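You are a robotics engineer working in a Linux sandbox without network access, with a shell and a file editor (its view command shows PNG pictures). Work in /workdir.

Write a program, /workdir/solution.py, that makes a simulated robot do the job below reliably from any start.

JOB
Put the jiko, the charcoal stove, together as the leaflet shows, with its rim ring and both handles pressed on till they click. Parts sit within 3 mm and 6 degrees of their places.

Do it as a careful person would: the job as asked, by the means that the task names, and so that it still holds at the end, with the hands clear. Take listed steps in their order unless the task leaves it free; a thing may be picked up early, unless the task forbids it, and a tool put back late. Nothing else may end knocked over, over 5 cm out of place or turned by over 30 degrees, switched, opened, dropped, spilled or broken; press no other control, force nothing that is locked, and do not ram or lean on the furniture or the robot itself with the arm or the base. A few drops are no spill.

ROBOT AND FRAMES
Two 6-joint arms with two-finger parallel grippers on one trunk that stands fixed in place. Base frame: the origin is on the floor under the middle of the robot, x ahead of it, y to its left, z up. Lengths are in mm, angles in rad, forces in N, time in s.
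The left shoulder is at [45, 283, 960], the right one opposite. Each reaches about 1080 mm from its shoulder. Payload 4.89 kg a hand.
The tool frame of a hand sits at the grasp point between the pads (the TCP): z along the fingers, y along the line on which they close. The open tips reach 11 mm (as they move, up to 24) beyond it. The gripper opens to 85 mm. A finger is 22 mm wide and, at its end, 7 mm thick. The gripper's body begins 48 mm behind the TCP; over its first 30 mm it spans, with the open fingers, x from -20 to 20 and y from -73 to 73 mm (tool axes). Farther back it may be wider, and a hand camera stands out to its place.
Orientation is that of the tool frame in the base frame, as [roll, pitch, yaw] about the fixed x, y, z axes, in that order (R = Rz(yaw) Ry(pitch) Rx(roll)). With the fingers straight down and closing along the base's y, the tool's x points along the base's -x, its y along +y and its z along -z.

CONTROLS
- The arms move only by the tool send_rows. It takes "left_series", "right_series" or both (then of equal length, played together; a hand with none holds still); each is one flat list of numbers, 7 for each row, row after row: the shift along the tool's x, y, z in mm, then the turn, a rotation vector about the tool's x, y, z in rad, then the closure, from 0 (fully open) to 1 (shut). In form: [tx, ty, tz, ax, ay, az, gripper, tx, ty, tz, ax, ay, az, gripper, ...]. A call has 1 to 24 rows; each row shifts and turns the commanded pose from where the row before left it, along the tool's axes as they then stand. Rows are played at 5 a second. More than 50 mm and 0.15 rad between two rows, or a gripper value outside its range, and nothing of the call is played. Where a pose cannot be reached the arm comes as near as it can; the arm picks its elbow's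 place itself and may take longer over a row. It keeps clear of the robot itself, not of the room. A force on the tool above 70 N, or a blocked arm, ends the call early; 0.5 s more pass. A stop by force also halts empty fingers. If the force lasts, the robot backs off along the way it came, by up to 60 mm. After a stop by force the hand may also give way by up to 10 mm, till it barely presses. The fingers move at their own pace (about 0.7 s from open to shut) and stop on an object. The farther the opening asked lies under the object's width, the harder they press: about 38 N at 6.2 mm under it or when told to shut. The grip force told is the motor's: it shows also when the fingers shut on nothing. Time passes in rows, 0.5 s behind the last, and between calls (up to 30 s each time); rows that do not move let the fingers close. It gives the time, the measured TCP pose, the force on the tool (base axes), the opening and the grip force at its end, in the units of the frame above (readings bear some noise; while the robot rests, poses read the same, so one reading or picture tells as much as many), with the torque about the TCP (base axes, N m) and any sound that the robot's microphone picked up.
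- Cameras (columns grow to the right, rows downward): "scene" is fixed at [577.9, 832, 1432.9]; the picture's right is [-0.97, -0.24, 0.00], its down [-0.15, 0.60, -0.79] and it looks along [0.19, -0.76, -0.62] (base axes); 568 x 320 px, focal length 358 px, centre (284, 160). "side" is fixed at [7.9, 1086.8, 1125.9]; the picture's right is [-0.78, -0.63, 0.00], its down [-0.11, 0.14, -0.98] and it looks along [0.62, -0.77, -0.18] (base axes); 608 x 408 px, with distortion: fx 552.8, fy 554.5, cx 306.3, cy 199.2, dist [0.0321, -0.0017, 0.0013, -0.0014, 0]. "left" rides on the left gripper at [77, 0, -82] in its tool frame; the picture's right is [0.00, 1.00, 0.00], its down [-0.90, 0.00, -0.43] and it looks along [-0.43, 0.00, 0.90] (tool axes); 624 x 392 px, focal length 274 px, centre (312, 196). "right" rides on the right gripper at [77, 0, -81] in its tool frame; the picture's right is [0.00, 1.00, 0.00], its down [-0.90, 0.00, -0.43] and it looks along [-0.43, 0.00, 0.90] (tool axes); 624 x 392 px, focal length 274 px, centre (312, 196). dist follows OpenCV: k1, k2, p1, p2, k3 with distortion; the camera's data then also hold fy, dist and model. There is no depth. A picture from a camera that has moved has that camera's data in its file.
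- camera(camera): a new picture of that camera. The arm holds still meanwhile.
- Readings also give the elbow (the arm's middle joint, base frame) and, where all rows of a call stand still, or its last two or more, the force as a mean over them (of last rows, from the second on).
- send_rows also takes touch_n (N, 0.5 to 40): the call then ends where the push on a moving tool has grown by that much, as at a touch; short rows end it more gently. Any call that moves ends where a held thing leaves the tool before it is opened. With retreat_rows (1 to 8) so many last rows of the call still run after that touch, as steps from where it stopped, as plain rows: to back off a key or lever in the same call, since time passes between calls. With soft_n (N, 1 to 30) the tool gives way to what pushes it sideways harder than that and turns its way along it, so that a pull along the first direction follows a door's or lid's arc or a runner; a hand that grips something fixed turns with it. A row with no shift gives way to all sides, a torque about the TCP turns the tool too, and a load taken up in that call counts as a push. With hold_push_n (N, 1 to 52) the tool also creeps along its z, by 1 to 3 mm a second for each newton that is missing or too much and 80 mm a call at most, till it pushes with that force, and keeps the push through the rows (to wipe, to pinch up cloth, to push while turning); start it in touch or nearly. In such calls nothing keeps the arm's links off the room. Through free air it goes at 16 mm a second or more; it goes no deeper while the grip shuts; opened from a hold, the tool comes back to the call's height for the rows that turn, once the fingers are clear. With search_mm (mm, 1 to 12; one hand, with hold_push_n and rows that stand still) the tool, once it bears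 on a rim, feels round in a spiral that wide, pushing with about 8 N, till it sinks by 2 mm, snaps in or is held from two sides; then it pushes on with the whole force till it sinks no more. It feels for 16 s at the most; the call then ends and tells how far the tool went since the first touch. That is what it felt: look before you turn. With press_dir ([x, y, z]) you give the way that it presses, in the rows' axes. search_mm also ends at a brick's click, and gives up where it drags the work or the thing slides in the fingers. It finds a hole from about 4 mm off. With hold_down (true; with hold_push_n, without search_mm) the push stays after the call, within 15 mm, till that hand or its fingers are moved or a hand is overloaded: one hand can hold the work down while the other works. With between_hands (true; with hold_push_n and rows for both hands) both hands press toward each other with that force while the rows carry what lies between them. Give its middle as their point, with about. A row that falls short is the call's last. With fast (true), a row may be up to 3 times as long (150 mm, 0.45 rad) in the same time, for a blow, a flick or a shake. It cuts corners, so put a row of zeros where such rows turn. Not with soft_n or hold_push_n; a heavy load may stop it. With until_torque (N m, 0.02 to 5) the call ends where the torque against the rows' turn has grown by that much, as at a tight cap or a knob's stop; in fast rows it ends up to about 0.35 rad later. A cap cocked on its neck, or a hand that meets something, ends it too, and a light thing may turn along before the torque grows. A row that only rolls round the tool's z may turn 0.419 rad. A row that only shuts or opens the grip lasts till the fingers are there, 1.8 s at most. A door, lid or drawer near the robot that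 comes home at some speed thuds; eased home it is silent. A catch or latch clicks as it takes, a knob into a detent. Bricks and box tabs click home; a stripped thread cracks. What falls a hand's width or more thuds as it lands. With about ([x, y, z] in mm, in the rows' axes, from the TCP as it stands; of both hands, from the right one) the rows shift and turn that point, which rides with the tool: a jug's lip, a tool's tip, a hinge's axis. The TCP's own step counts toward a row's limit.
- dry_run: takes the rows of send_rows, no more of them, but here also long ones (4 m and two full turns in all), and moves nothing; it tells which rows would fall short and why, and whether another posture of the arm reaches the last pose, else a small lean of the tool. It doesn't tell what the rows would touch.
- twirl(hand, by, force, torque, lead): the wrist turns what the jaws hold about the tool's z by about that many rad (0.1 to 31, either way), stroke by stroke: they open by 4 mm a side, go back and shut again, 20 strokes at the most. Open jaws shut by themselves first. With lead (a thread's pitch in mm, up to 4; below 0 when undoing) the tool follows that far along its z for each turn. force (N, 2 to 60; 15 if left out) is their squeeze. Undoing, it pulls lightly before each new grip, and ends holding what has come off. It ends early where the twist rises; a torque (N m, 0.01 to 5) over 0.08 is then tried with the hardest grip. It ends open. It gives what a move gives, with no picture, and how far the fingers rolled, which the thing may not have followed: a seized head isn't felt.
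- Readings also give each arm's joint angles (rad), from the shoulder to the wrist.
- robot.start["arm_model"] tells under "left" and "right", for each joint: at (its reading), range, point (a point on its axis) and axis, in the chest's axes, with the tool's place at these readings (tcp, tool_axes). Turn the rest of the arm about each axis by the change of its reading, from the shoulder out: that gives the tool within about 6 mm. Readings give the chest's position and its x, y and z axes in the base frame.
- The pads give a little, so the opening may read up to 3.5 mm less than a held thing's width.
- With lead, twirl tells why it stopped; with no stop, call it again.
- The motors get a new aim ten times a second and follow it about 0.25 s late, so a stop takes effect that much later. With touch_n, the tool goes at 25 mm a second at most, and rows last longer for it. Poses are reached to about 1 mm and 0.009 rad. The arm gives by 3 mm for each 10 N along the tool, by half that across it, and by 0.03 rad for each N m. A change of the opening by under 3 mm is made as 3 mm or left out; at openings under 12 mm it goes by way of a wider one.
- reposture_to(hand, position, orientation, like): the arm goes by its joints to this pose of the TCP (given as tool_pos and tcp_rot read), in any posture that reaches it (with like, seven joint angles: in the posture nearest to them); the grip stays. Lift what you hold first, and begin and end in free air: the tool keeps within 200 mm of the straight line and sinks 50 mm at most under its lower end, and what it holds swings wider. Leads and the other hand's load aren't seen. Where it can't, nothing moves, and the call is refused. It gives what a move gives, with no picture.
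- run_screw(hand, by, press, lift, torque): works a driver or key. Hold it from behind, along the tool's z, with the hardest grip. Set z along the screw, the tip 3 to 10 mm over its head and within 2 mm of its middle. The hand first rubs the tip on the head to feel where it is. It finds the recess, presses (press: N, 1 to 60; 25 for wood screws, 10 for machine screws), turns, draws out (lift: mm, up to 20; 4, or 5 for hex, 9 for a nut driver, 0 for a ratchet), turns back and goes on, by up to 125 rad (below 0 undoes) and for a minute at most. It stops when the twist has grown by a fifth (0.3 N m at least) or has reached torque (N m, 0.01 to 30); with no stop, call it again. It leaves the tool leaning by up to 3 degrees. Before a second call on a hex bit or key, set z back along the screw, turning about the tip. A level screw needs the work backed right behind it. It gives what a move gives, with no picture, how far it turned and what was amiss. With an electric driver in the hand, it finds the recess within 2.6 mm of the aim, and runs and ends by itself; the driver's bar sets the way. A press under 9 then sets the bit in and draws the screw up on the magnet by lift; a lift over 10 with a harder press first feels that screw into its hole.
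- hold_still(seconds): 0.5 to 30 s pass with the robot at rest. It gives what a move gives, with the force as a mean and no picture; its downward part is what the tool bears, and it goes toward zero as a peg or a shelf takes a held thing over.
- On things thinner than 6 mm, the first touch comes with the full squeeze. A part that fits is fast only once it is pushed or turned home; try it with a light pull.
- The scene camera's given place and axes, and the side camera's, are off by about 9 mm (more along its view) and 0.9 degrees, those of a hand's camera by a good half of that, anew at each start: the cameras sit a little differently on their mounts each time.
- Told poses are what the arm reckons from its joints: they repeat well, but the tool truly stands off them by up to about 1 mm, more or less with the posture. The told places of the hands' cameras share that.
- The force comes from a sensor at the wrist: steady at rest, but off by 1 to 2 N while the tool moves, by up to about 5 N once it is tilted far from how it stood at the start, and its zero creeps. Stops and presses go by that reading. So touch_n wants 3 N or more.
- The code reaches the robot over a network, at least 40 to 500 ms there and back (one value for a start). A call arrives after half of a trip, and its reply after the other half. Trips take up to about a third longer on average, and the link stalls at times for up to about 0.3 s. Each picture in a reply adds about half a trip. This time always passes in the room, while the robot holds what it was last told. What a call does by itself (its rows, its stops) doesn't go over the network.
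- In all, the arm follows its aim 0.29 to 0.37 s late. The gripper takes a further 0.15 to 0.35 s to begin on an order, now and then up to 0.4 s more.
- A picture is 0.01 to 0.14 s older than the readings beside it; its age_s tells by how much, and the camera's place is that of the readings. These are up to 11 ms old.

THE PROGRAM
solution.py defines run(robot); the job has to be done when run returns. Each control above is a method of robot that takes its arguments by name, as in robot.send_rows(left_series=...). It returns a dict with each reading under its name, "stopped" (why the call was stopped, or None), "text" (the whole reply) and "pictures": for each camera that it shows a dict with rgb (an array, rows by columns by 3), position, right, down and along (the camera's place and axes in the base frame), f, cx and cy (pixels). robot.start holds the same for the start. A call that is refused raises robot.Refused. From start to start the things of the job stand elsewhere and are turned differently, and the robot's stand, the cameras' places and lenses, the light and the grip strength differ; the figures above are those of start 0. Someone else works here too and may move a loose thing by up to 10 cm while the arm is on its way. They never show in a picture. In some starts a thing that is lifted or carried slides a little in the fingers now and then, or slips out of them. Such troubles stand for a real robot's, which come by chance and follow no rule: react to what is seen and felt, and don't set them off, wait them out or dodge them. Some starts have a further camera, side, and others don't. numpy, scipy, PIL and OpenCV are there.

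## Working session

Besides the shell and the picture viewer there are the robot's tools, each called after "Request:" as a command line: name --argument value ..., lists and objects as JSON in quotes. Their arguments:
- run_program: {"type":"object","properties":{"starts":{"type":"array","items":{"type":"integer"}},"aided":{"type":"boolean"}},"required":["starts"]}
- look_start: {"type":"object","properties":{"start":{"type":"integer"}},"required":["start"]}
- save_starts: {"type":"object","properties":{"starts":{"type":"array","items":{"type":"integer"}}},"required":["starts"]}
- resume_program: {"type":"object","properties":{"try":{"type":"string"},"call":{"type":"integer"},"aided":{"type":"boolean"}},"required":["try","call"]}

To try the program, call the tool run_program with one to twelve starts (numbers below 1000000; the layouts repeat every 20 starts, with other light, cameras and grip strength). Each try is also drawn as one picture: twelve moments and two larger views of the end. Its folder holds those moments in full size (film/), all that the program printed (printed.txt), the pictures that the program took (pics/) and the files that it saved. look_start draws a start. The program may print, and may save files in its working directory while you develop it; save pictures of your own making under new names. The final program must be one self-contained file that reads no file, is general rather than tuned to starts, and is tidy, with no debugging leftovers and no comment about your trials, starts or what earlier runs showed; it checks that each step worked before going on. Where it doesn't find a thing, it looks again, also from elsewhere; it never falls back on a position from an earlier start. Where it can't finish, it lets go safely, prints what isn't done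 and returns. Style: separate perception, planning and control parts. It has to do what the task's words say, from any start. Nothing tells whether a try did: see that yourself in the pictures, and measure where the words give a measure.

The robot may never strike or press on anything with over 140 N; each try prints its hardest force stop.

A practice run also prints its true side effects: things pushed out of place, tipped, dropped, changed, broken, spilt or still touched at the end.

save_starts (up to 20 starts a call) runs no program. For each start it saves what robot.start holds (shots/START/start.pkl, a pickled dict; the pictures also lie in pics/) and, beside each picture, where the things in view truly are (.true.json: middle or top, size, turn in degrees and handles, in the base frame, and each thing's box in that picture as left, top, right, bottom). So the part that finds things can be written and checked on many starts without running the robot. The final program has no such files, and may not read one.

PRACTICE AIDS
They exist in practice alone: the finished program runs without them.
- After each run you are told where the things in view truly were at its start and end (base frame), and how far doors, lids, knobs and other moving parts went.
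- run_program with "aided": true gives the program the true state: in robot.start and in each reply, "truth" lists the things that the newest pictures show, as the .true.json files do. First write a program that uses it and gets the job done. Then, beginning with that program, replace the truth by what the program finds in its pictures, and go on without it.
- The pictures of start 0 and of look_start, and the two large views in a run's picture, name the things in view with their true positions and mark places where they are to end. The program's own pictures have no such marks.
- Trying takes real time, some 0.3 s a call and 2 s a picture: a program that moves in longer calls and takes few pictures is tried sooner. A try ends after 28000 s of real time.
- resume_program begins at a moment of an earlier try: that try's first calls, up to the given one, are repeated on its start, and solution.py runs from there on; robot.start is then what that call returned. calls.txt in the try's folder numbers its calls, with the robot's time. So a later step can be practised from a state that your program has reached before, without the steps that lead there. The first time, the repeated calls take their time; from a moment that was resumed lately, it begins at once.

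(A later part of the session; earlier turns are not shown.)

```bash
cd /workdir; cat > ov.py <<'E'
import json,glob,pickle
import numpy as np
from PIL import Image
for s in range(20):
    th={}
    for c in ['scene','right','left','side']:
        try: d=json.load(open(f'shots/{s}/pics/000_{c}.true.json'))
        except: continue
        for t in d['things']:
            th[(t['name'],tuple(t['centre']))]=t
    st=pickle.load(open(f'shots/{s}/start.pkl','rb'))
    print('---',s,list(st['pictures']),st['left_tool_pos'],st['right_tool_pos'],st['chest position'], st['pictures']['scene']['position'])
    for t in th.values():
        print('   ',t['name'],t['centre'],t['size'],t['yaw'],t['tilt'],t['foot_top_z'],{k:v for k,v in t.items() if k not in('name','centre','size','yaw','tilt','foot_top_z','box')} or '')
ims=[Image.open(f'shots/{s}/pics/000_scene.png') for s in range(20)]
print([i.size for i in ims])
for k in range(2):
    W=Image.new('RGB',(568*3,320*4))
    for i,im in enumerate(ims[k*12:k*12+12]):
        W.paste(im.resize((568,320)),(i%3*568,i//3*320))
    W.save(f'ov{k}.png')
E
python3 ov.py
```

```text
--- 0 ['scene', 'right', 'left', 'side'] [624.3, 225.3, 1014.7] [532.1, -176.0, 1062.3] [-0.0, 0.1, 960.0] [ 577.9  832.  1432.9]
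    jiko body [911.0, 14.0, 799.0] [267.0, 223.0, 118.0] -89.0 0 [740.0, 858.0] 
    ash pan [718.0, -479.0, 759.0] [66.0, 167.0, 38.0] -65.0 0 [740.0, 778.0] 
    clay liner [880.0, -235.0, 786.0] [175.0, 175.0, 75.0] -90.0 0 [749.0, 824.0] 
    iron grate [690.0, -181.0, 764.0] [106.0, 106.0, 30.0] -5.0 0 [749.0, 779.0] 
    pot rest [709.0, 440.0, 781.0] [60.0, 8.0, 65.0] -89.0 1 [748.0, 814.0] 
    pot rest [711.0, 353.0, 781.0] [60.0, 8.0, 65.0] -89.0 1 [748.0, 814.0] 
    pot rest [712.0, 266.0, 781.0] [60.0, 8.0, 65.0] -89.0 1 [748.0, 814.0] 
    rim ring [872.0, 321.0, 763.0] [195.0, 195.0, 28.0] 108.0 0 [749.0, 777.0] 
    wooden handle [889.0, -379.0, 756.0] [20.0, 80.0, 62.0] 81.0 81 [741.0, 770.0] 
    wooden handle [862.0, -475.0, 747.0] [20.0, 80.0, 62.0] -7.0 81 [732.0, 761.0] 
    rim board [831.0, 358.0, 756.0] [270.0, 320.0, 33.0] -89.0 0 [740.0, 773.0] 
    liner board [830.0, -280.0, 756.0] [280.0, 320.0, 33.0] -90.0 0 [740.0, 773.0] 
--- 1 ['scene', 'right', 'left', 'side'] [551.9, 265.9, 1114.3] [626.4, -189.7, 1076.4] [-0.0, 0.0, 960.0] [ 340.9 -771.4 1477.5]
    jiko body [776.0, 44.0, 799.0] [267.0, 223.0, 118.0] -97.0 0 [740.0, 858.0] 
    ash pan [850.0, -442.0, 766.0] [66.0, 167.0, 38.0] -160.0 5 [740.0, 792.0] 
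    clay liner [817.0, -228.0, 786.0] [175.0, 175.0, 75.0] -85.0 0 [749.0, 824.0] 
    iron grate [665.0, -211.0, 764.0] [106.0, 106.0, 30.0] -85.0 0 [749.0, 779.0] 
    pot rest [651.0, 431.0, 781.0] [60.0, 8.0, 65.0] -83.0 1 [748.0, 814.0] 
    pot rest [661.0, 344.0, 781.0] [60.0, 8.0, 65.0] -83.0 1 [748.0, 814.0] 
    pot rest [671.0, 258.0, 781.0] [60.0, 8.0, 65.0] -83.0 1 [748.0, 814.0] 
    rim ring [789.0, 420.0, 763.0] [195.0, 195.0, 28.0] 0.0 0 [749.0, 777.0] 
    wooden handle [629.0, -308.0, 756.0] [20.0, 80.0, 62.0] 110.0 81 [741.0, 770.0] 
    wooden handle [719.0, -381.0, 756.0] [20.0, 80.0, 62.0] -70.0 81 [741.0, 770.0] 
    liner board [771.0, -278.0, 756.0] [280.0, 320.0, 33.0] -85.0 0 [740.0, 773.0] 
    rim board [780.0, 362.0, 756.0] [270.0, 320.0, 33.0] -83.0 0 [740.0, 773.0] 
--- 2 ['scene', 'right', 'left', 'side'] [531.1, 178.8, 1108.1] [611.0, -407.6, 1012.2] [-0.0, -0.0, 959.9] [ 600.5  703.3 1609.4]
    jiko body [910.0, -50.0, 799.0] [267.0, 223.0, 118.0] -87.0 0 [740.0, 858.0] 
    ash pan [878.0, -478.0, 768.0] [66.0, 167.0, 38.0] -91.0 0 [749.0, 787.0] 
    clay liner [880.0, -335.0, 786.0] [175.0, 175.0, 75.0] -90.0 0 [749.0, 824.0] 
    iron grate [686.0, -274.0, 764.0] [106.0, 106.0, 30.0] 169.0 0 [749.0, 779.0] 
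    pot rest [719.0, 344.0, 781.0] [60.0, 8.0, 65.0] -93.0 1 [748.0, 814.0] 
    pot rest [714.0, 257.0, 781.0] [60.0, 8.0, 65.0] -93.0 1 [748.0, 814.0] 
    pot rest [709.0, 171.0, 781.0] [60.0, 8.0, 65.0] -93.0 1 [748.0, 814.0] 
    rim ring [875.0, 325.0, 763.0] [195.0, 195.0, 28.0] 24.0 0 [749.0, 777.0] 
    wooden handle [744.0, -529.0, 754.0] [20.0, 80.0, 62.0] 131.0 82 [732.0, 776.0] 
    wooden handle [826.0, -542.0, 752.0] [20.0, 80.0, 62.0] 92.0 71 [732.0, 772.0] 
    liner board [830.0, -380.0, 756.0] [280.0, 320.0, 33.0] -90.0 0 [740.0, 773.0] 
--- 3 ['scene', 'right', 'left', 'side'] [586.9, 151.1, 1017.6] [638.9, -391.6, 1082.3] [-0.1, 0.2, 960.0] [ 246.4  725.9 1940.7]
    jiko body [875.0, -73.0, 799.0] [267.0, 223.0, 118.0] -90.0 0 [740.0, 858.0] 
    ash pan [845.0, -528.0, 767.0] [66.0, 167.0, 38.0] 70.0 9 [738.0, 795.0] 
    clay liner [850.0, -349.0, 786.0] [175.0, 175.0, 75.0] 94.0 0 [749.0, 824.0] 
    iron grate [680.0, -305.0, 764.0] [106.0, 106.0, 30.0] -90.0 0 [749.0, 779.0] 
    pot rest [644.0, 344.0, 781.0] [60.0, 8.0, 65.0] -84.0 1 [748.0, 814.0] 
    pot rest [653.0, 258.0, 781.0] [60.0, 8.0, 65.0] -84.0 1 [748.0, 814.0] 
    pot rest [663.0, 171.0, 781.0] [60.0, 8.0, 65.0] -84.0 1 [748.0, 814.0] 
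    rim ring [821.0, 297.0, 763.0] [195.0, 195.0, 28.0] 44.0 0 [749.0, 777.0] 
    wooden handle [645.0, -441.0, 756.0] [20.0, 80.0, 62.0] 148.0 81 [741.0, 770.0] 
    wooden handle [672.0, -571.0, 747.0] [20.0, 80.0, 62.0] 4.0 81 [732.0, 761.0] 
    rim board [772.0, 275.0, 756.0] [270.0, 320.0, 33.0] -84.0 0 [740.0, 773.0] 
    liner board [780.0, -380.0, 756.0] [280.0, 320.0, 33.0] -90.0 0 [740.0, 773.0] 
--- 4 ['scene', 'right', 'left', 'side'] [541.6, 145.4, 1111.2] [496.7, -259.7, 1080.6] [-0.0, 0.0, 960.0] [ 398.9 -829.5 1497.4]
    jiko body [862.0, -25.0, 799.0] [267.0, 223.0, 118.0] -90.0 0 [740.0, 858.0] 
    ash pan [828.0, -430.0, 768.0] [66.0, 167.0, 38.0] -90.0 0 [749.0, 787.0] 
    clay liner [830.0, -285.0, 786.0] [175.0, 175.0, 75.0] -90.0 0 [749.0, 824.0] 
    iron grate [651.0, -172.0, 762.0] [106.0, 106.0, 30.0] -144.0 8 [737.0, 786.0] 
    pot rest [667.0, 380.0, 781.0] [60.0, 8.0, 65.0] -94.0 1 [748.0, 814.0] 
    pot rest [661.0, 293.0, 781.0] [60.0, 8.0, 65.0] -94.0 1 [748.0, 814.0] 
    pot rest [655.0, 206.0, 781.0] [60.0, 8.0, 65.0] -94.0 1 [748.0, 814.0] 
    rim ring [828.0, 235.0, 763.0] [195.0, 195.0, 28.0] -5.0 0 [749.0, 777.0] 
    wooden handle [804.0, -522.0, 747.0] [20.0, 80.0, 62.0] 150.0 81 [732.0, 761.0] 
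    wooden handle [657.0, -370.0, 780.0] [20.0, 80.0, 62.0] -168.0 3 [749.0, 811.0] 
    liner board [780.0, -330.0, 756.0] [280.0, 320.0, 33.0] -90.0 0 [740.0, 773.0] 
--- 5 ['scene', 'right', 'left', 'side'] [689.3, 278.4, 1033.9] [579.5, -208.4, 1077.1] [-0.1, -0.1, 959.8] [1474.3 -216.6 1522.3]
    jiko body [871.0, 36.0, 799.0] [267.0, 223.0, 118.0] -3.0 0 [740.0, 858.0] 
    ash pan [878.0, -380.0, 768.0] [66.0, 167.0, 38.0] -90.0 0 [749.0, 787.0] 
    clay liner [880.0, -235.0, 786.0] [175.0, 175.0, 75.0] -90.0 0 [749.0, 824.0] 
    iron grate [706.0, -190.0, 764.0] [106.0, 106.0, 30.0] 176.0 0 [749.0, 779.0] 
    pot rest [710.0, 419.0, 781.0] [60.0, 8.0, 65.0] -92.0 1 [748.0, 814.0] 
    pot rest [706.0, 332.0, 781.0] [60.0, 8.0, 65.0] -92.0 1 [748.0, 814.0] 
    pot rest [703.0, 245.0, 781.0] [60.0, 8.0, 65.0] -92.0 1 [748.0, 814.0] 
    rim ring [872.0, 284.0, 763.0] [195.0, 195.0, 28.0] 173.0 0 [749.0, 777.0] 
    wooden handle [792.0, -450.0, 750.0] [20.0, 80.0, 62.0] -140.0 77 [728.0, 773.0] 
    wooden handle [745.0, -346.0, 756.0] [20.0, 80.0, 62.0] 14.0 81 [741.0, 770.0] 
    rim board [827.0, 330.0, 756.0] [270.0, 320.0, 33.0] -92.0 0 [740.0, 773.0] 
    liner board [830.0, -280.0, 756.0] [280.0, 320.0, 33.0] -90.0 0 [740.0, 773.0] 
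--- 6 ['scene', 'right', 'left', 'side'] [561.8, 214.2, 1114.7] [589.8, -273.0, 1112.7] [0.0, 0.1, 960.0] [ 580.6  579.5 1717.2]
    jiko body [848.0, 36.0, 799.0] [267.0, 223.0, 118.0] 8.0 0 [740.0, 858.0] 
    ash pan [891.0, -375.0, 768.0] [66.0, 167.0, 38.0] -89.0 0 [749.0, 787.0] 
    clay liner [892.0, -230.0, 786.0] [175.0, 175.0, 75.0] -89.0 0 [749.0, 824.0] 
    iron grate [713.0, -183.0, 764.0] [106.0, 106.0, 30.0] -69.0 0 [749.0, 779.0] 
    pot rest [698.0, 432.0, 781.0] [60.0, 8.0, 65.0] -92.0 1 [748.0, 814.0] 
    pot rest [695.0, 345.0, 781.0] [60.0, 8.0, 65.0] -92.0 1 [748.0, 814.0] 
    pot rest [693.0, 258.0, 781.0] [60.0, 8.0, 65.0] -92.0 1 [748.0, 814.0] 
    rim ring [859.0, 319.0, 763.0] [195.0, 195.0, 28.0] -53.0 0 [749.0, 777.0] 
    wooden handle [714.0, -433.0, 752.0] [20.0, 80.0, 62.0] -67.0 74 [726.0, 778.0] 
    wooden handle [867.0, -463.0, 747.0] [20.0, 80.0, 62.0] 109.0 81 [732.0, 761.0] 
    liner board [842.0, -275.0, 756.0] [280.0, 320.0, 33.0] -89.0 0 [740.0, 773.0] 
--- 7 ['scene', 'right', 'left', 'side'] [536.7, 161.7, 1100.1] [518.4, -344.8, 1059.3] [0.1, -0.0, 960.1] [ 575. -772. 1755.]
    jiko body [930.0, -110.0, 799.0] [267.0, 223.0, 118.0] -93.0 0 [740.0, 858.0] 
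    ash pan [887.0, -601.0, 765.0] [66.0, 167.0, 38.0] -18.0 6 [737.0, 793.0] 
    clay liner [891.0, -386.0, 786.0] [175.0, 175.0, 75.0] -91.0 0 [749.0, 824.0] 
    iron grate [719.0, -276.0, 763.0] [106.0, 106.0, 30.0] -155.0 9 [737.0, 788.0] 
    pot rest [720.0, 274.0, 781.0] [60.0, 8.0, 65.0] -91.0 1 [748.0, 814.0] 
    pot rest [718.0, 187.0, 781.0] [60.0, 8.0, 65.0] -91.0 1 [748.0, 814.0] 
    pot rest [715.0, 100.0, 781.0] [60.0, 8.0, 65.0] -91.0 1 [748.0, 814.0] 
    rim ring [905.0, 198.0, 763.0] [195.0, 195.0, 28.0] -79.0 0 [749.0, 777.0] 
    wooden handle [688.0, -580.0, 752.0] [20.0, 80.0, 62.0] -74.0 74 [726.0, 778.0] 
    wooden handle [758.0, -480.0, 756.0] [20.0, 80.0, 62.0] 168.0 81 [741.0, 770.0] 
--- 8 ['scene', 'right', 'left', 'side'] [537.3, 158.1, 1036.6] [505.1, -241.6, 1037.3] [0.1, 0.0, 959.9] [ 570.8 -628.5 1713.6]
    jiko body [877.0, -9.0, 799.0] [267.0, 223.0, 118.0] 2.0 0 [740.0, 858.0] 
    ash pan [867.0, -442.0, 768.0] [66.0, 167.0, 38.0] -97.0 0 [749.0, 787.0] 
    clay liner [886.0, -298.0, 786.0] [175.0, 175.0, 75.0] -97.0 0 [749.0, 824.0] 
    iron grate [741.0, -251.0, 764.0] [106.0, 106.0, 30.0] -97.0 0 [749.0, 779.0] 
    pot rest [697.0, 370.0, 781.0] [60.0, 8.0, 65.0] -83.0 1 [748.0, 814.0] 
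    pot rest [708.0, 284.0, 781.0] [60.0, 8.0, 65.0] -83.0 1 [748.0, 814.0] 
    pot rest [719.0, 198.0, 781.0] [60.0, 8.0, 65.0] -83.0 1 [748.0, 814.0] 
    rim ring [868.0, 386.0, 763.0] [195.0, 195.0, 28.0] 62.0 0 [749.0, 777.0] 
    wooden handle [724.0, -354.0, 782.0] [20.0, 80.0, 62.0] -97.0 0 [751.0, 813.0] 
    wooden handle [728.0, -468.0, 753.0] [20.0, 80.0, 62.0] 90.0 73 [734.0, 771.0] 
    rim board [827.0, 303.0, 756.0] [270.0, 320.0, 33.0] -83.0 0 [740.0, 773.0] 
    liner board [831.0, -337.0, 756.0] [280.0, 320.0, 33.0] -97.0 0 [740.0, 773.0] 
--- 9 ['scene', 'right', 'left', 'side'] [521.5, 324.0, 1046.0] [650.7, -209.3, 1075.7] [-0.1, -0.3, 959.9] [ 607.5  611.2 1765.6]
    jiko body [820.0, 124.0, 799.0] [267.0, 223.0, 118.0] -2.0 0 [740.0, 858.0] 
    ash pan [828.0, -330.0, 768.0] [66.0, 167.0, 38.0] -90.0 0 [749.0, 787.0] 
    clay liner [830.0, -185.0, 786.0] [175.0, 175.0, 75.0] -90.0 0 [749.0, 824.0] 
    iron grate [642.0, -76.0, 762.0] [106.0, 106.0, 30.0] -1.0 8 [740.0, 785.0] 
    pot rest [658.0, 485.0, 781.0] [60.0, 8.0, 65.0] -92.0 1 [748.0, 814.0] 
    pot rest [655.0, 398.0, 781.0] [60.0, 8.0, 65.0] -92.0 1 [748.0, 814.0] 
    pot rest [651.0, 311.0, 781.0] [60.0, 8.0, 65.0] -92.0 1 [748.0, 814.0] 
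    rim ring [840.0, 402.0, 763.0] [195.0, 195.0, 28.0] 12.0 0 [749.0, 777.0] 
    wooden handle [702.0, -430.0, 747.0] [20.0, 80.0, 62.0] 163.0 81 [732.0, 761.0] 
    wooden handle [647.0, -349.0, 756.0] [20.0, 80.0, 62.0] -174.0 81 [741.0, 770.0] 
    liner board [780.0, -230.0, 756.0] [280.0, 320.0, 33.0] -90.0 0 [740.0, 773.0] 
    rim board [775.0, 397.0, 756.0] [270.0, 320.0, 33.0] -92.0 0 [740.0, 773.0] 
--- 10 ['scene', 'right', 'left', 'side'] [599.8, 243.5, 1049.1] [526.5, -192.1, 1093.8] [-0.1, -0.0, 960.0] [ 204.9 -757.9 1451.5]
    jiko body [865.0, 28.0, 799.0] [267.0, 223.0, 118.0] -86.0 0 [740.0, 858.0] 
    ash pan [805.0, -474.0, 764.0] [66.0, 167.0, 38.0] -16.0 5 [738.0, 790.0] 
    clay liner [858.0, -242.0, 786.0] [175.0, 175.0, 75.0] -7.0 0 [749.0, 824.0] 
    iron grate [646.0, -177.0, 764.0] [106.0, 106.0, 30.0] 7.0 0 [749.0, 779.0] 
    pot rest [647.0, 436.0, 781.0] [60.0, 8.0, 65.0] -87.0 1 [748.0, 814.0] 
    pot rest [652.0, 349.0, 781.0] [60.0, 8.0, 65.0] -87.0 1 [748.0, 814.0] 
    pot rest [657.0, 262.0, 781.0] [60.0, 8.0, 65.0] -87.0 1 [748.0, 814.0] 
    rim ring [837.0, 396.0, 763.0] [195.0, 195.0, 28.0] -14.0 0 [749.0, 777.0] 
    wooden handle [671.0, -356.0, 770.0] [20.0, 80.0, 62.0] -90.0 50 [742.0, 797.0] 
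    wooden handle [628.0, -444.0, 751.0] [20.0, 80.0, 62.0] 103.0 75 [727.0, 776.0] 
    rim board [772.0, 359.0, 756.0] [270.0, 320.0, 33.0] -87.0 0 [740.0, 773.0] 
    liner board [780.0, -280.0, 756.0] [280.0, 320.0, 33.0] -90.0 0 [740.0, 773.0] 
--- 11 ['scene', 'right', 'left', 'side'] [606.6, 291.9, 1063.7] [532.0, -178.3, 1016.6] [0.0, 0.1, 960.0] [ 639.1 -612.3 1745.4]
    jiko body [825.0, 10.0, 799.0] [267.0, 223.0, 118.0] -2.0 0 [740.0, 858.0] 
    ash pan [828.0, -430.0, 768.0] [66.0, 167.0, 38.0] -90.0 0 [749.0, 787.0] 
    clay liner [830.0, -285.0, 786.0] [175.0, 175.0, 75.0] -90.0 0 [749.0, 824.0] 
    iron grate [680.0, -255.0, 764.0] [106.0, 106.0, 30.0] -90.0 0 [749.0, 779.0] 
    pot rest [676.0, 384.0, 781.0] [60.0, 8.0, 65.0] -89.0 1 [748.0, 814.0] 
    pot rest [677.0, 297.0, 781.0] [60.0, 8.0, 65.0] -89.0 1 [748.0, 814.0] 
    pot rest [678.0, 210.0, 781.0] [60.0, 8.0, 65.0] -89.0 1 [748.0, 814.0] 
    rim ring [845.0, 324.0, 763.0] [195.0, 195.0, 28.0] -171.0 0 [749.0, 777.0] 
    wooden handle [649.0, -377.0, 756.0] [20.0, 80.0, 62.0] 137.0 81 [741.0, 770.0] 
    wooden handle [703.0, -473.0, 754.0] [20.0, 80.0, 62.0] -155.0 86 [737.0, 772.0] 
    rim board [797.0, 302.0, 756.0] [270.0, 320.0, 33.0] -89.0 0 [740.0, 773.0] 
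    liner board [780.0, -330.0, 756.0] [280.0, 320.0, 33.0] -90.0 0 [740.0, 773.0] 
--- 12 ['scene', 'right', 'left', 'side'] [550.5, 106.6, 1107.0] [609.6, -450.9, 1007.5] [0.0, -0.2, 960.1] [ 819.4 -899.4 1594.2]
    jiko body [866.0, -88.0, 799.0] [267.0, 223.0, 118.0] -91.0 0 [740.0, 858.0] 
    ash pan [814.0, -578.0, 764.0] [66.0, 167.0, 38.0] -31.0 5 [737.0, 791.0] 
    clay liner [818.0, -345.0, 786.0] [175.0, 175.0, 75.0] -92.0 0 [749.0, 824.0] 
    iron grate [632.0, -298.0, 764.0] [106.0, 106.0, 30.0] 79.0 0 [749.0, 779.0] 
    pot rest [678.0, 298.0, 781.0] [60.0, 8.0, 65.0] -91.0 1 [748.0, 814.0] 
    pot rest [676.0, 211.0, 781.0] [60.0, 8.0, 65.0] -91.0 1 [748.0, 814.0] 
    pot rest [674.0, 124.0, 781.0] [60.0, 8.0, 65.0] -91.0 1 [748.0, 814.0] 
    rim ring [806.0, 173.0, 763.0] [195.0, 195.0, 28.0] 175.0 0 [749.0, 777.0] 
    wooden handle [657.0, -519.0, 754.0] [20.0, 80.0, 62.0] 88.0 102 [738.0, 771.0] 
    wooden handle [726.0, -480.0, 756.0] [20.0, 80.0, 62.0] 74.0 81 [741.0, 770.0] 
    liner board [766.0, -388.0, 756.0] [280.0, 320.0, 33.0] -92.0 0 [740.0, 773.0] 
    rim board [796.0, 212.0, 756.0] [270.0, 320.0, 33.0] -91.0 0 [740.0, 773.0] 
--- 13 ['scene', 'right', 'left', 'side'] [633.6, 291.9, 1017.0] [571.3, -222.5, 1095.2] [0.1, 0.0, 960.1] [1307.  -382.  1740.8]
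    jiko body [863.0, -25.0, 799.0] [267.0, 223.0, 118.0] -99.0 0 [740.0, 858.0] 
    ash pan [719.0, -530.0, 759.0] [66.0, 167.0, 38.0] 93.0 0 [740.0, 778.0] 
    clay liner [830.0, -285.0, 786.0] [175.0, 175.0, 75.0] -90.0 0 [749.0, 824.0] 
    iron grate [638.0, -144.0, 760.0] [106.0, 106.0, 30.0] -125.0 5 [738.0, 782.0] 
    pot rest [658.0, 378.0, 781.0] [60.0, 8.0, 65.0] -90.0 1 [748.0, 814.0] 
    pot rest [658.0, 291.0, 781.0] [60.0, 8.0, 65.0] -90.0 1 [748.0, 814.0] 
    pot rest [659.0, 204.0, 781.0] [60.0, 8.0, 65.0] -90.0 1 [748.0, 814.0] 
    rim ring [829.0, 375.0, 763.0] [195.0, 195.0, 28.0] -59.0 0 [749.0, 777.0] 
    wooden handle [675.0, -360.0, 782.0] [20.0, 80.0, 62.0] -90.0 0 [751.0, 813.0] 
    wooden handle [728.0, -425.0, 774.0] [20.0, 80.0, 62.0] 84.0 55 [724.0, 825.0] 
    rim board [778.0, 295.0, 756.0] [270.0, 320.0, 33.0] -90.0 0 [740.0, 773.0] 
    liner board [780.0, -330.0, 756.0] [280.0, 320.0, 33.0] -90.0 0 [740.0, 773.0] 
--- 14 ['scene', 'right', 'left', 'side'] [670.4, 242.4, 1050.0] [612.4, -241.9, 1099.0] [0.0, 0.0, 960.0] [ 664.9 -820.5 1558.6]
    jiko body [827.0, 30.0, 799.0] [267.0, 223.0, 118.0] 98.0 0 [740.0, 858.0] 
    ash pan [853.0, -461.0, 765.0] [66.0, 167.0, 38.0] -179.0 4 [740.0, 790.0] 
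    clay liner [880.0, -235.0, 786.0] [175.0, 175.0, 75.0] -90.0 0 [749.0, 824.0] 
    iron grate [730.0, -205.0, 764.0] [106.0, 106.0, 30.0] -90.0 0 [749.0, 779.0] 
    pot rest [724.0, 444.0, 781.0] [60.0, 8.0, 65.0] -93.0 1 [748.0, 814.0] 
    pot rest [719.0, 357.0, 781.0] [60.0, 8.0, 65.0] -93.0 1 [748.0, 814.0] 
    pot rest [714.0, 270.0, 781.0] [60.0, 8.0, 65.0] -93.0 1 [748.0, 814.0] 
    rim ring [866.0, 403.0, 763.0] [195.0, 195.0, 28.0] 0.0 0 [749.0, 777.0] 
    wooden handle [744.0, -475.0, 747.0] [20.0, 80.0, 62.0] 56.0 81 [732.0, 761.0] 
    wooden handle [706.0, -300.0, 780.0] [20.0, 80.0, 62.0] 90.0 7 [748.0, 812.0] 
    rim board [839.0, 353.0, 756.0] [270.0, 320.0, 33.0] -93.0 0 [740.0, 773.0] 
    liner board [830.0, -280.0, 756.0] [280.0, 320.0, 33.0] -90.0 0 [740.0, 773.0] 
--- 15 ['scene', 'right', 'left', 'side'] [671.5, 287.9, 1017.9] [531.4, -180.1, 1029.9] [-0.0, -0.0, 959.9] [ 914.1 -919.9 1498.4]
    jiko body [800.0, -14.0, 799.0] [267.0, 223.0, 118.0] -18.0 0 [740.0, 858.0] 
    ash pan [712.0, -508.0, 765.0] [66.0, 167.0, 38.0] -170.0 4 [740.0, 791.0] 
    clay liner [858.0, -285.0, 786.0] [175.0, 175.0, 75.0] 170.0 0 [749.0, 824.0] 
    iron grate [638.0, -254.0, 764.0] [106.0, 106.0, 30.0] -139.0 0 [749.0, 779.0] 
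    pot rest [673.0, 386.0, 781.0] [60.0, 8.0, 65.0] -94.0 1 [748.0, 814.0] 
    pot rest [668.0, 299.0, 781.0] [60.0, 8.0, 65.0] -94.0 1 [748.0, 814.0] 
    pot rest [662.0, 213.0, 781.0] [60.0, 8.0, 65.0] -94.0 1 [748.0, 814.0] 
    rim ring [834.0, 360.0, 763.0] [195.0, 195.0, 28.0] 161.0 0 [749.0, 777.0] 
    wooden handle [675.0, -360.0, 782.0] [20.0, 80.0, 62.0] -90.0 0 [751.0, 813.0] 
    wooden handle [794.0, -519.0, 747.0] [20.0, 80.0, 62.0] -20.0 81 [732.0, 761.0] 
    rim board [788.0, 295.0, 756.0] [270.0, 320.0, 33.0] -94.0 0 [740.0, 773.0] 
    liner board [780.0, -330.0, 756.0] [280.0, 320.0, 33.0] -90.0 0 [740.0, 773.0] 
--- 16 ['scene', 'right', 'left', 'side'] [544.7, 270.2, 1105.5] [606.6, -318.8, 1064.2] [-0.0, -0.0, 960.0] [ 619.7  639.  1654.4]
    jiko body [925.0, 30.0, 799.0] [267.0, 223.0, 118.0] -90.0 0 [740.0, 858.0] 
    ash pan [860.0, -367.0, 768.0] [66.0, 167.0, 38.0] -87.0 0 [749.0, 787.0] 
    clay liner [873.0, -219.0, 786.0] [175.0, 175.0, 75.0] -87.0 0 [749.0, 824.0] 
    iron grate [679.0, -167.0, 764.0] [106.0, 106.0, 30.0] -155.0 0 [749.0, 779.0] 
    pot rest [698.0, 417.0, 781.0] [60.0, 8.0, 65.0] -85.0 1 [748.0, 814.0] 
    pot rest [705.0, 330.0, 781.0] [60.0, 8.0, 65.0] -85.0 1 [748.0, 814.0] 
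    pot rest [713.0, 243.0, 781.0] [60.0, 8.0, 65.0] -85.0 1 [748.0, 814.0] 
    rim ring [866.0, 321.0, 763.0] [195.0, 195.0, 28.0] -148.0 0 [749.0, 777.0] 
    wooden handle [896.0, -473.0, 747.0] [20.0, 80.0, 62.0] 32.0 81 [732.0, 761.0] 
    wooden handle [714.0, -402.0, 756.0] [20.0, 80.0, 62.0] 27.0 86 [736.0, 777.0] 
    liner board [826.0, -267.0, 756.0] [280.0, 320.0, 33.0] -87.0 0 [740.0, 773.0] 
--- 17 ['scene', 'right', 'left', 'side'] [538.4, 156.4, 1019.7] [500.6, -359.9, 1050.2] [-0.0, -0.1, 959.9] [ 612.6 -811.2 1661.4]
    jiko body [879.0, -103.0, 799.0] [267.0, 223.0, 118.0] -90.0 0 [740.0, 858.0] 
    ash pan [830.0, -545.0, 768.0] [66.0, 167.0, 38.0] -91.0 0 [749.0, 787.0] 
    clay liner [860.0, -392.0, 786.0] [175.0, 175.0, 75.0] 82.0 0 [749.0, 824.0] 
    iron grate [667.0, -272.0, 761.0] [106.0, 106.0, 30.0] -158.0 6 [738.0, 783.0] 
    pot rest [648.0, 281.0, 781.0] [60.0, 8.0, 65.0] -90.0 1 [748.0, 814.0] 
    pot rest [648.0, 194.0, 781.0] [60.0, 8.0, 65.0] -90.0 1 [748.0, 814.0] 
    pot rest [647.0, 107.0, 781.0] [60.0, 8.0, 65.0] -90.0 1 [748.0, 814.0] 
    rim ring [807.0, 230.0, 763.0] [195.0, 195.0, 28.0] 33.0 0 [749.0, 777.0] 
    wooden handle [630.0, -489.0, 755.0] [20.0, 80.0, 62.0] -7.0 104 [738.0, 772.0] 
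    wooden handle [664.0, -591.0, 752.0] [20.0, 80.0, 62.0] 81.0 70 [732.0, 772.0] 
    rim board [768.0, 197.0, 756.0] [270.0, 320.0, 33.0] -90.0 0 [740.0, 773.0] 
    liner board [784.0, -444.0, 756.0] [280.0, 320.0, 33.0] -91.0 0 [740.0, 773.0] 
--- 18 ['scene', 'right', 'left', 'side'] [537.5, 158.4, 1067.9] [545.8, -335.7, 1022.1] [0.1, 0.2, 959.8] [ -69.9 1268.  1790.8]
    jiko body [802.0, -23.0, 799.0] [267.0, 223.0, 118.0] -18.0 0 [740.0, 858.0] 
    ash pan [820.0, -481.0, 767.0] [66.0, 167.0, 38.0] -161.0 6 [739.0, 795.0] 
    clay liner [832.0, -288.0, 786.0] [175.0, 175.0, 75.0] -88.0 0 [749.0, 824.0] 
    iron grate [681.0, -263.0, 764.0] [106.0, 106.0, 30.0] -88.0 0 [749.0, 779.0] 
    pot rest [677.0, 386.0, 781.0] [60.0, 8.0, 65.0] -93.0 1 [748.0, 814.0] 
    pot rest [673.0, 299.0, 781.0] [60.0, 8.0, 65.0] -93.0 1 [748.0, 814.0] 
    pot rest [668.0, 212.0, 781.0] [60.0, 8.0, 65.0] -93.0 1 [748.0, 814.0] 
    rim ring [831.0, 323.0, 763.0] [195.0, 195.0, 28.0] -14.0 0 [749.0, 777.0] 
    wooden handle [657.0, -510.0, 747.0] [20.0, 80.0, 62.0] -108.0 81 [732.0, 761.0] 
    wooden handle [647.0, -416.0, 756.0] [20.0, 80.0, 62.0] 81.0 81 [741.0, 770.0] 
    liner board [783.0, -335.0, 756.0] [280.0, 320.0, 33.0] -88.0 0 [740.0, 773.0] 
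    rim board [793.0, 296.0, 756.0] [270.0, 320.0, 33.0] -93.0 0 [740.0, 773.0] 
--- 19 ['scene', 'right', 'left', 'side'] [546.4, 125.6, 1039.2] [651.5, -302.4, 1015.4] [-0.0, 0.2, 959.9] [ 557.4  710.2 1497.4]
    jiko body [942.0, -77.0, 799.0] [267.0, 223.0, 118.0] -88.0 0 [740.0, 858.0] 
    ash pan [877.0, -478.0, 768.0] [66.0, 167.0, 38.0] -91.0 0 [749.0, 787.0] 
    clay liner [880.0, -335.0, 786.0] [175.0, 175.0, 75.0] -90.0 0 [749.0, 824.0] 
    iron grate [683.0, -210.0, 761.0] [106.0, 106.0, 30.0] -133.0 6 [737.0, 784.0] 
    pot rest [705.0, 326.0, 781.0] [60.0, 8.0, 65.0] -84.0 1 [748.0, 814.0] 
    pot rest [714.0, 239.0, 781.0] [60.0, 8.0, 65.0] -84.0 1 [748.0, 814.0] 
    pot rest [723.0, 153.0, 781.0] [60.0, 8.0, 65.0] -84.0 1 [748.0, 814.0] 
    rim ring [862.0, 282.0, 763.0] [195.0, 195.0, 28.0] -163.0 0 [749.0, 777.0] 
    wooden handle [712.0, -574.0, 747.0] [20.0, 80.0, 62.0] -141.0 81 [732.0, 761.0] 
    wooden handle [825.0, -530.0, 768.0] [20.0, 80.0, 62.0] -88.0 28 [736.0, 800.0] 
    liner board [830.0, -380.0, 756.0] [280.0, 320.0, 33.0] -90.0 0 [740.0, 773.0] 
    rim board [833.0, 255.0, 756.0] [270.0, 320.0, 33.0] -84.0 0 [740.0, 773.0] 
[(568, 320), (568, 320), (568, 320), (568, 320), (568, 320), (568, 320), (568, 320), (568, 320), (568, 320), (568, 320), (568, 320), (568, 320), (568, 320), (568, 320), (568, 320), (568, 320), (568, 320), (568, 320), (568, 320), (568, 320)]
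```

View /workdir/ov0.png

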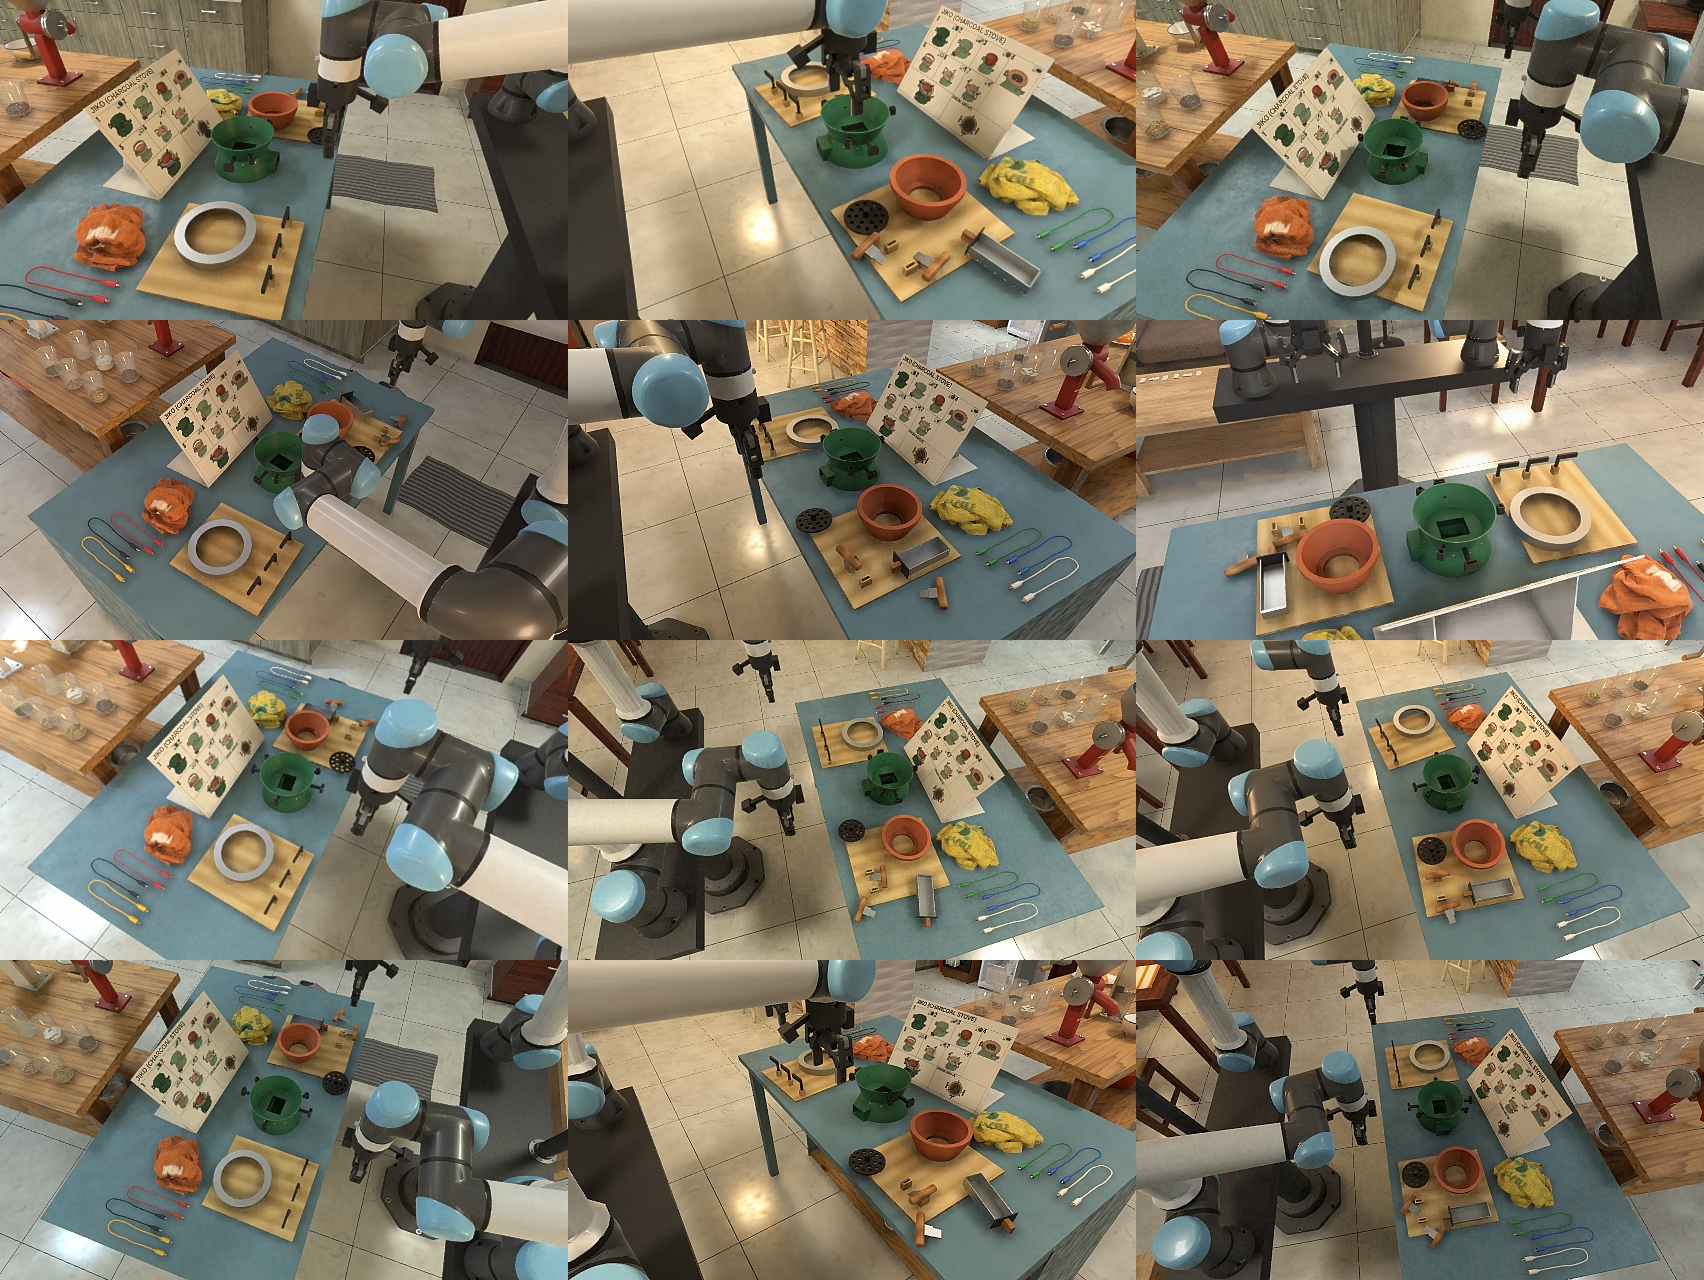

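View /workdir/ov1.png

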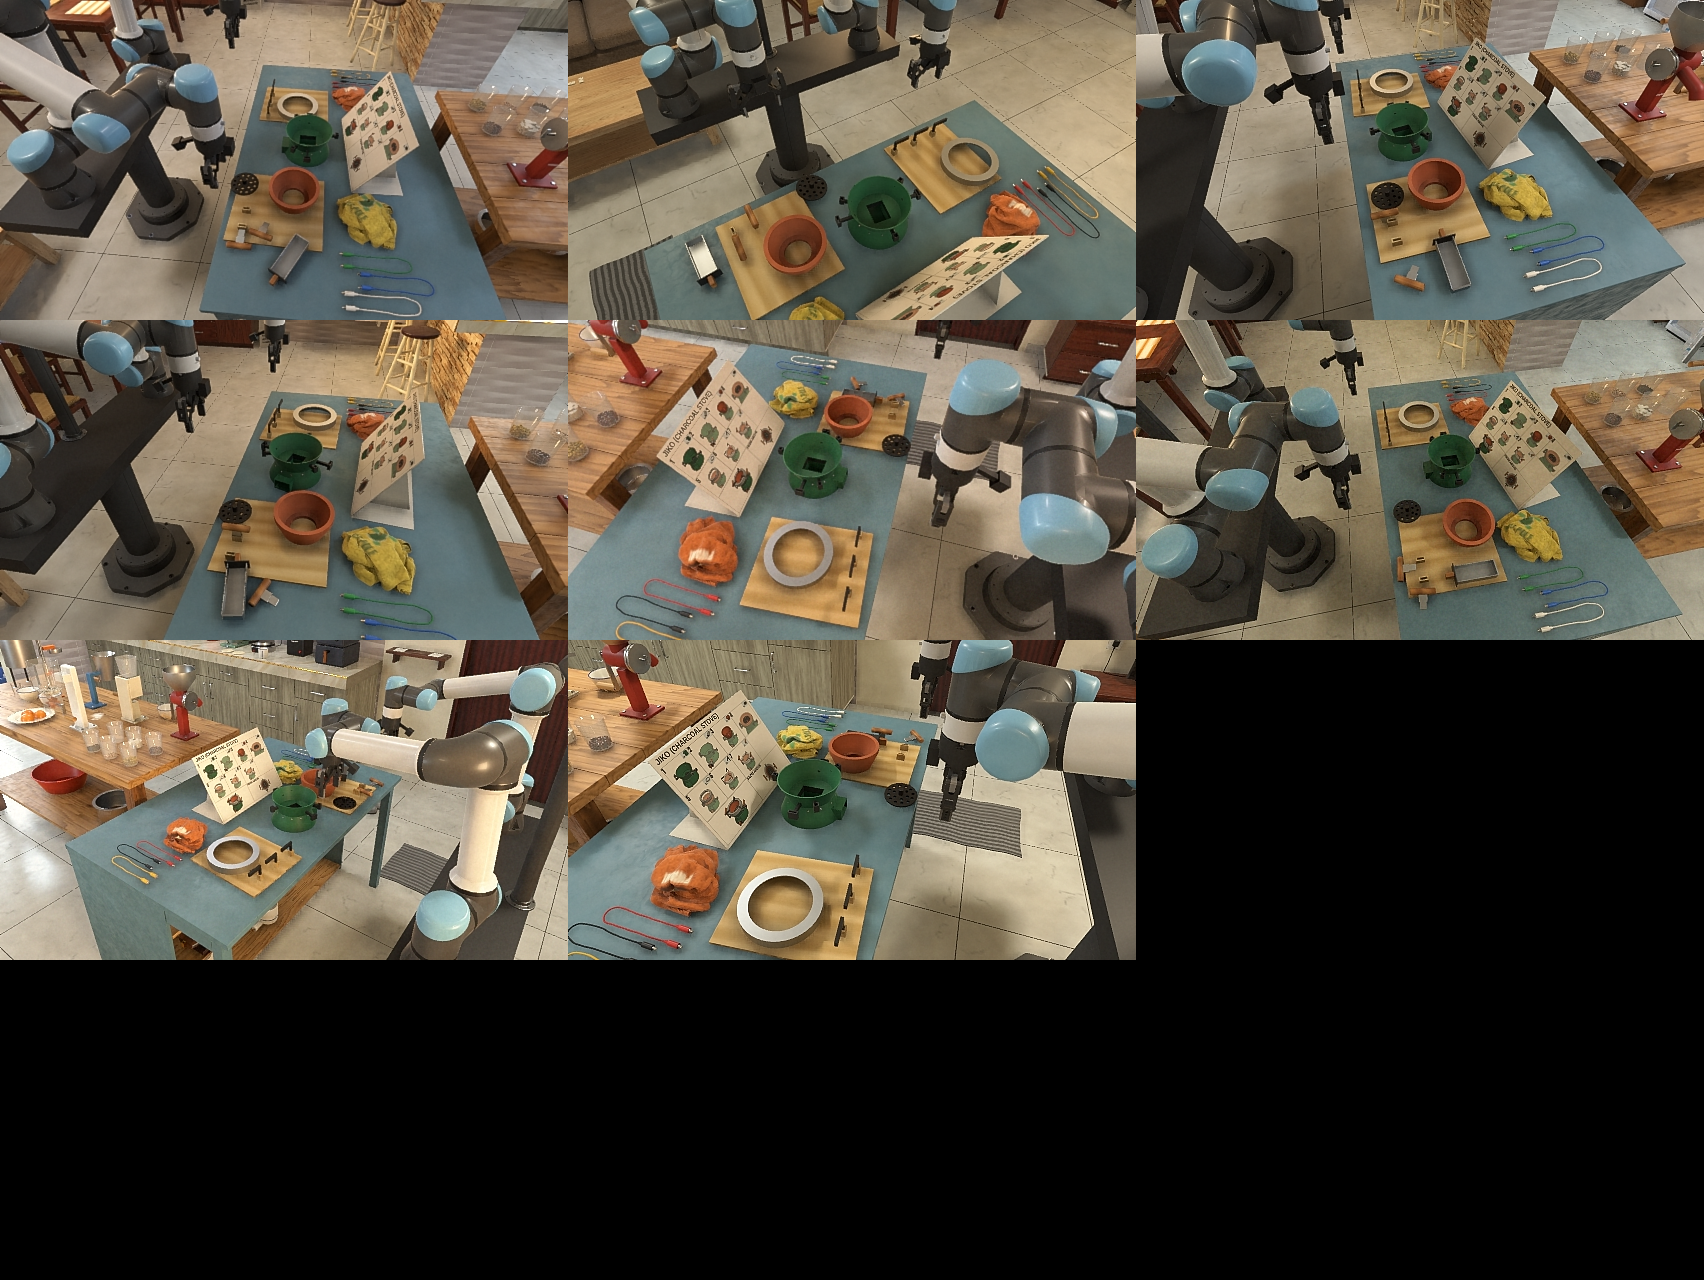

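```bash
mkdir -p /workdir/dev && cd /workdir && cat > dev/base.py <<'E'
import numpy as np, pickle, time
from scipy.spatial.transform import Rotation as Rot
from PIL import Image

def unit(v):
    v=np.asarray(v,float); return v/np.linalg.norm(v)
def frame(z,x):
    z=unit(z); x=np.asarray(x,float); x=unit(x-z*(x@z)); return np.column_stack([x,np.cross(z,x),z])
def Rz(a): return Rot.from_euler('z',a,degrees=True).as_matrix()
def Ry(a): return Rot.from_euler('y',a,degrees=True).as_matrix()
def Rx(a): return Rot.from_euler('x',a,degrees=True).as_matrix()
DOWN=np.diag([-1.,1,-1])
CAM_T=np.array([77.,0,-82]); CAM_R=np.column_stack([[0,1,0],[-0.9027,0,-0.4302],[-0.4302,0,0.9027]])
class Bot:
    def __init__(s,robot):
        s.r=robot; s.last=robot.start; s.g={'left':0.,'right':0.}; s.n=0; s.log=[]
    def pose(s,h):
        return np.array(s.last[h+'_tool_pos'],float),Rot.from_euler('xyz',s.last[h+'_tcp_rot']).as_matrix()
    def rows(s,h,p,R,step=40,astep=0.12,g=None):
        p0,R0=s.pose(h); p=np.asarray(p,float)
        rv=Rot.from_matrix(R0.T@R).as_rotvec()
        n=max(1,int(np.ceil(max(np.linalg.norm(p-p0)/step,np.linalg.norm(rv)/astep))))
        out=[];Rc=R0
        for i in range(n):
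            out.append(list(Rc.T@(p-p0)/n)+list(rv/n)+[s.g[h] if g is None else g])
            Rc=Rc@Rot.from_rotvec(rv/n).as_matrix()
        return out
    def send(s,h,rows,**kw):
        r=s.r.send_rows(**{h+'_series':[float(x) for row in rows for x in row]},**kw)
        s.last=r; s.g[h]=rows[-1][6]; return r
    def move(s,h,p,R,step=40,g=None,**kw):
        rows=s.rows(h,p,R,step,g=g)
        for i in range(0,len(rows),24):
            r=s.send(h,rows[i:i+24],**kw)
            if r['stopped']: print('STOP',r['stopped']); break
        q,Q=s.pose(h)
        print('move',h,np.round(p,1),'err',np.round(q-p,1),np.round(np.degrees(Rot.from_matrix(Q@R.T).as_rotvec()),2),'t',r['t'])
        return r
    def look(s,h,cam,at,up=None,xdir=None):
        along=unit(np.asarray(at,float)-cam)
        down=np.asarray(xdir if xdir is not None else [1,0,0],float); down=unit(down-along*(down@along))
        Rc=np.column_stack([np.cross(down,along),down,along])
        R=Rc@CAM_R.T; p=np.asarray(cam,float)-R@CAM_T
        return p,R
    def snap(s,h,name):
        r=s.r.camera(camera=h)
        pic=r['pictures'][h]
        Image.fromarray(pic['rgb']).save(name+'.png')
        pickle.dump((pic,{k:v for k,v in r.items() if k!='pictures'}),open(name+'.pkl','wb'))
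        return r
E
cat > dev/e1.py <<'E'
def run(robot):
    b=Bot(robot)
    print(robot.start.get('truth'))
    r=b.move('left',[624,300,1100],DOWN)
    print(r['text']); print(list(r)); print(list(r['pictures']))
    r=b.move('right',[560,-350,1100],DOWN)
    p,R=b.look('left',np.array([800,30,1120.]),[1130,20,900],xdir=[0,0,1])
    print(p,R)
    b.move('left',p,R)
    r=b.snap('left','leaf0'); print(r['text']); print(list(r))
    p,R=b.look('left',np.array([900,30,1080.]),[1130,20,930],xdir=[0,0,1])
    b.move('left',p,R)
    b.snap('left','leaf1')
    b.snap('scene','sc')
E
cat dev/base.py dev/e1.py > solution.py
python3 - <<'E'
import pickle,numpy as np
d=pickle.load(open('/workdir/shots/0/start.pkl','rb'))
p=d['pictures']['scene']
for u,v in [(152,200),(221,131)]:
    ray=p['along']+p['right']*(u-p['cx'])/p['f']+p['down']*(v-p['cy'])/p['f']
    print(p['position']+ray*(740-p['position'][2])/ray[2])
E
```

```text
[1100.38005722  239.03479375  740.        ]
[1045.97613786 -125.99720313  740.        ]
```

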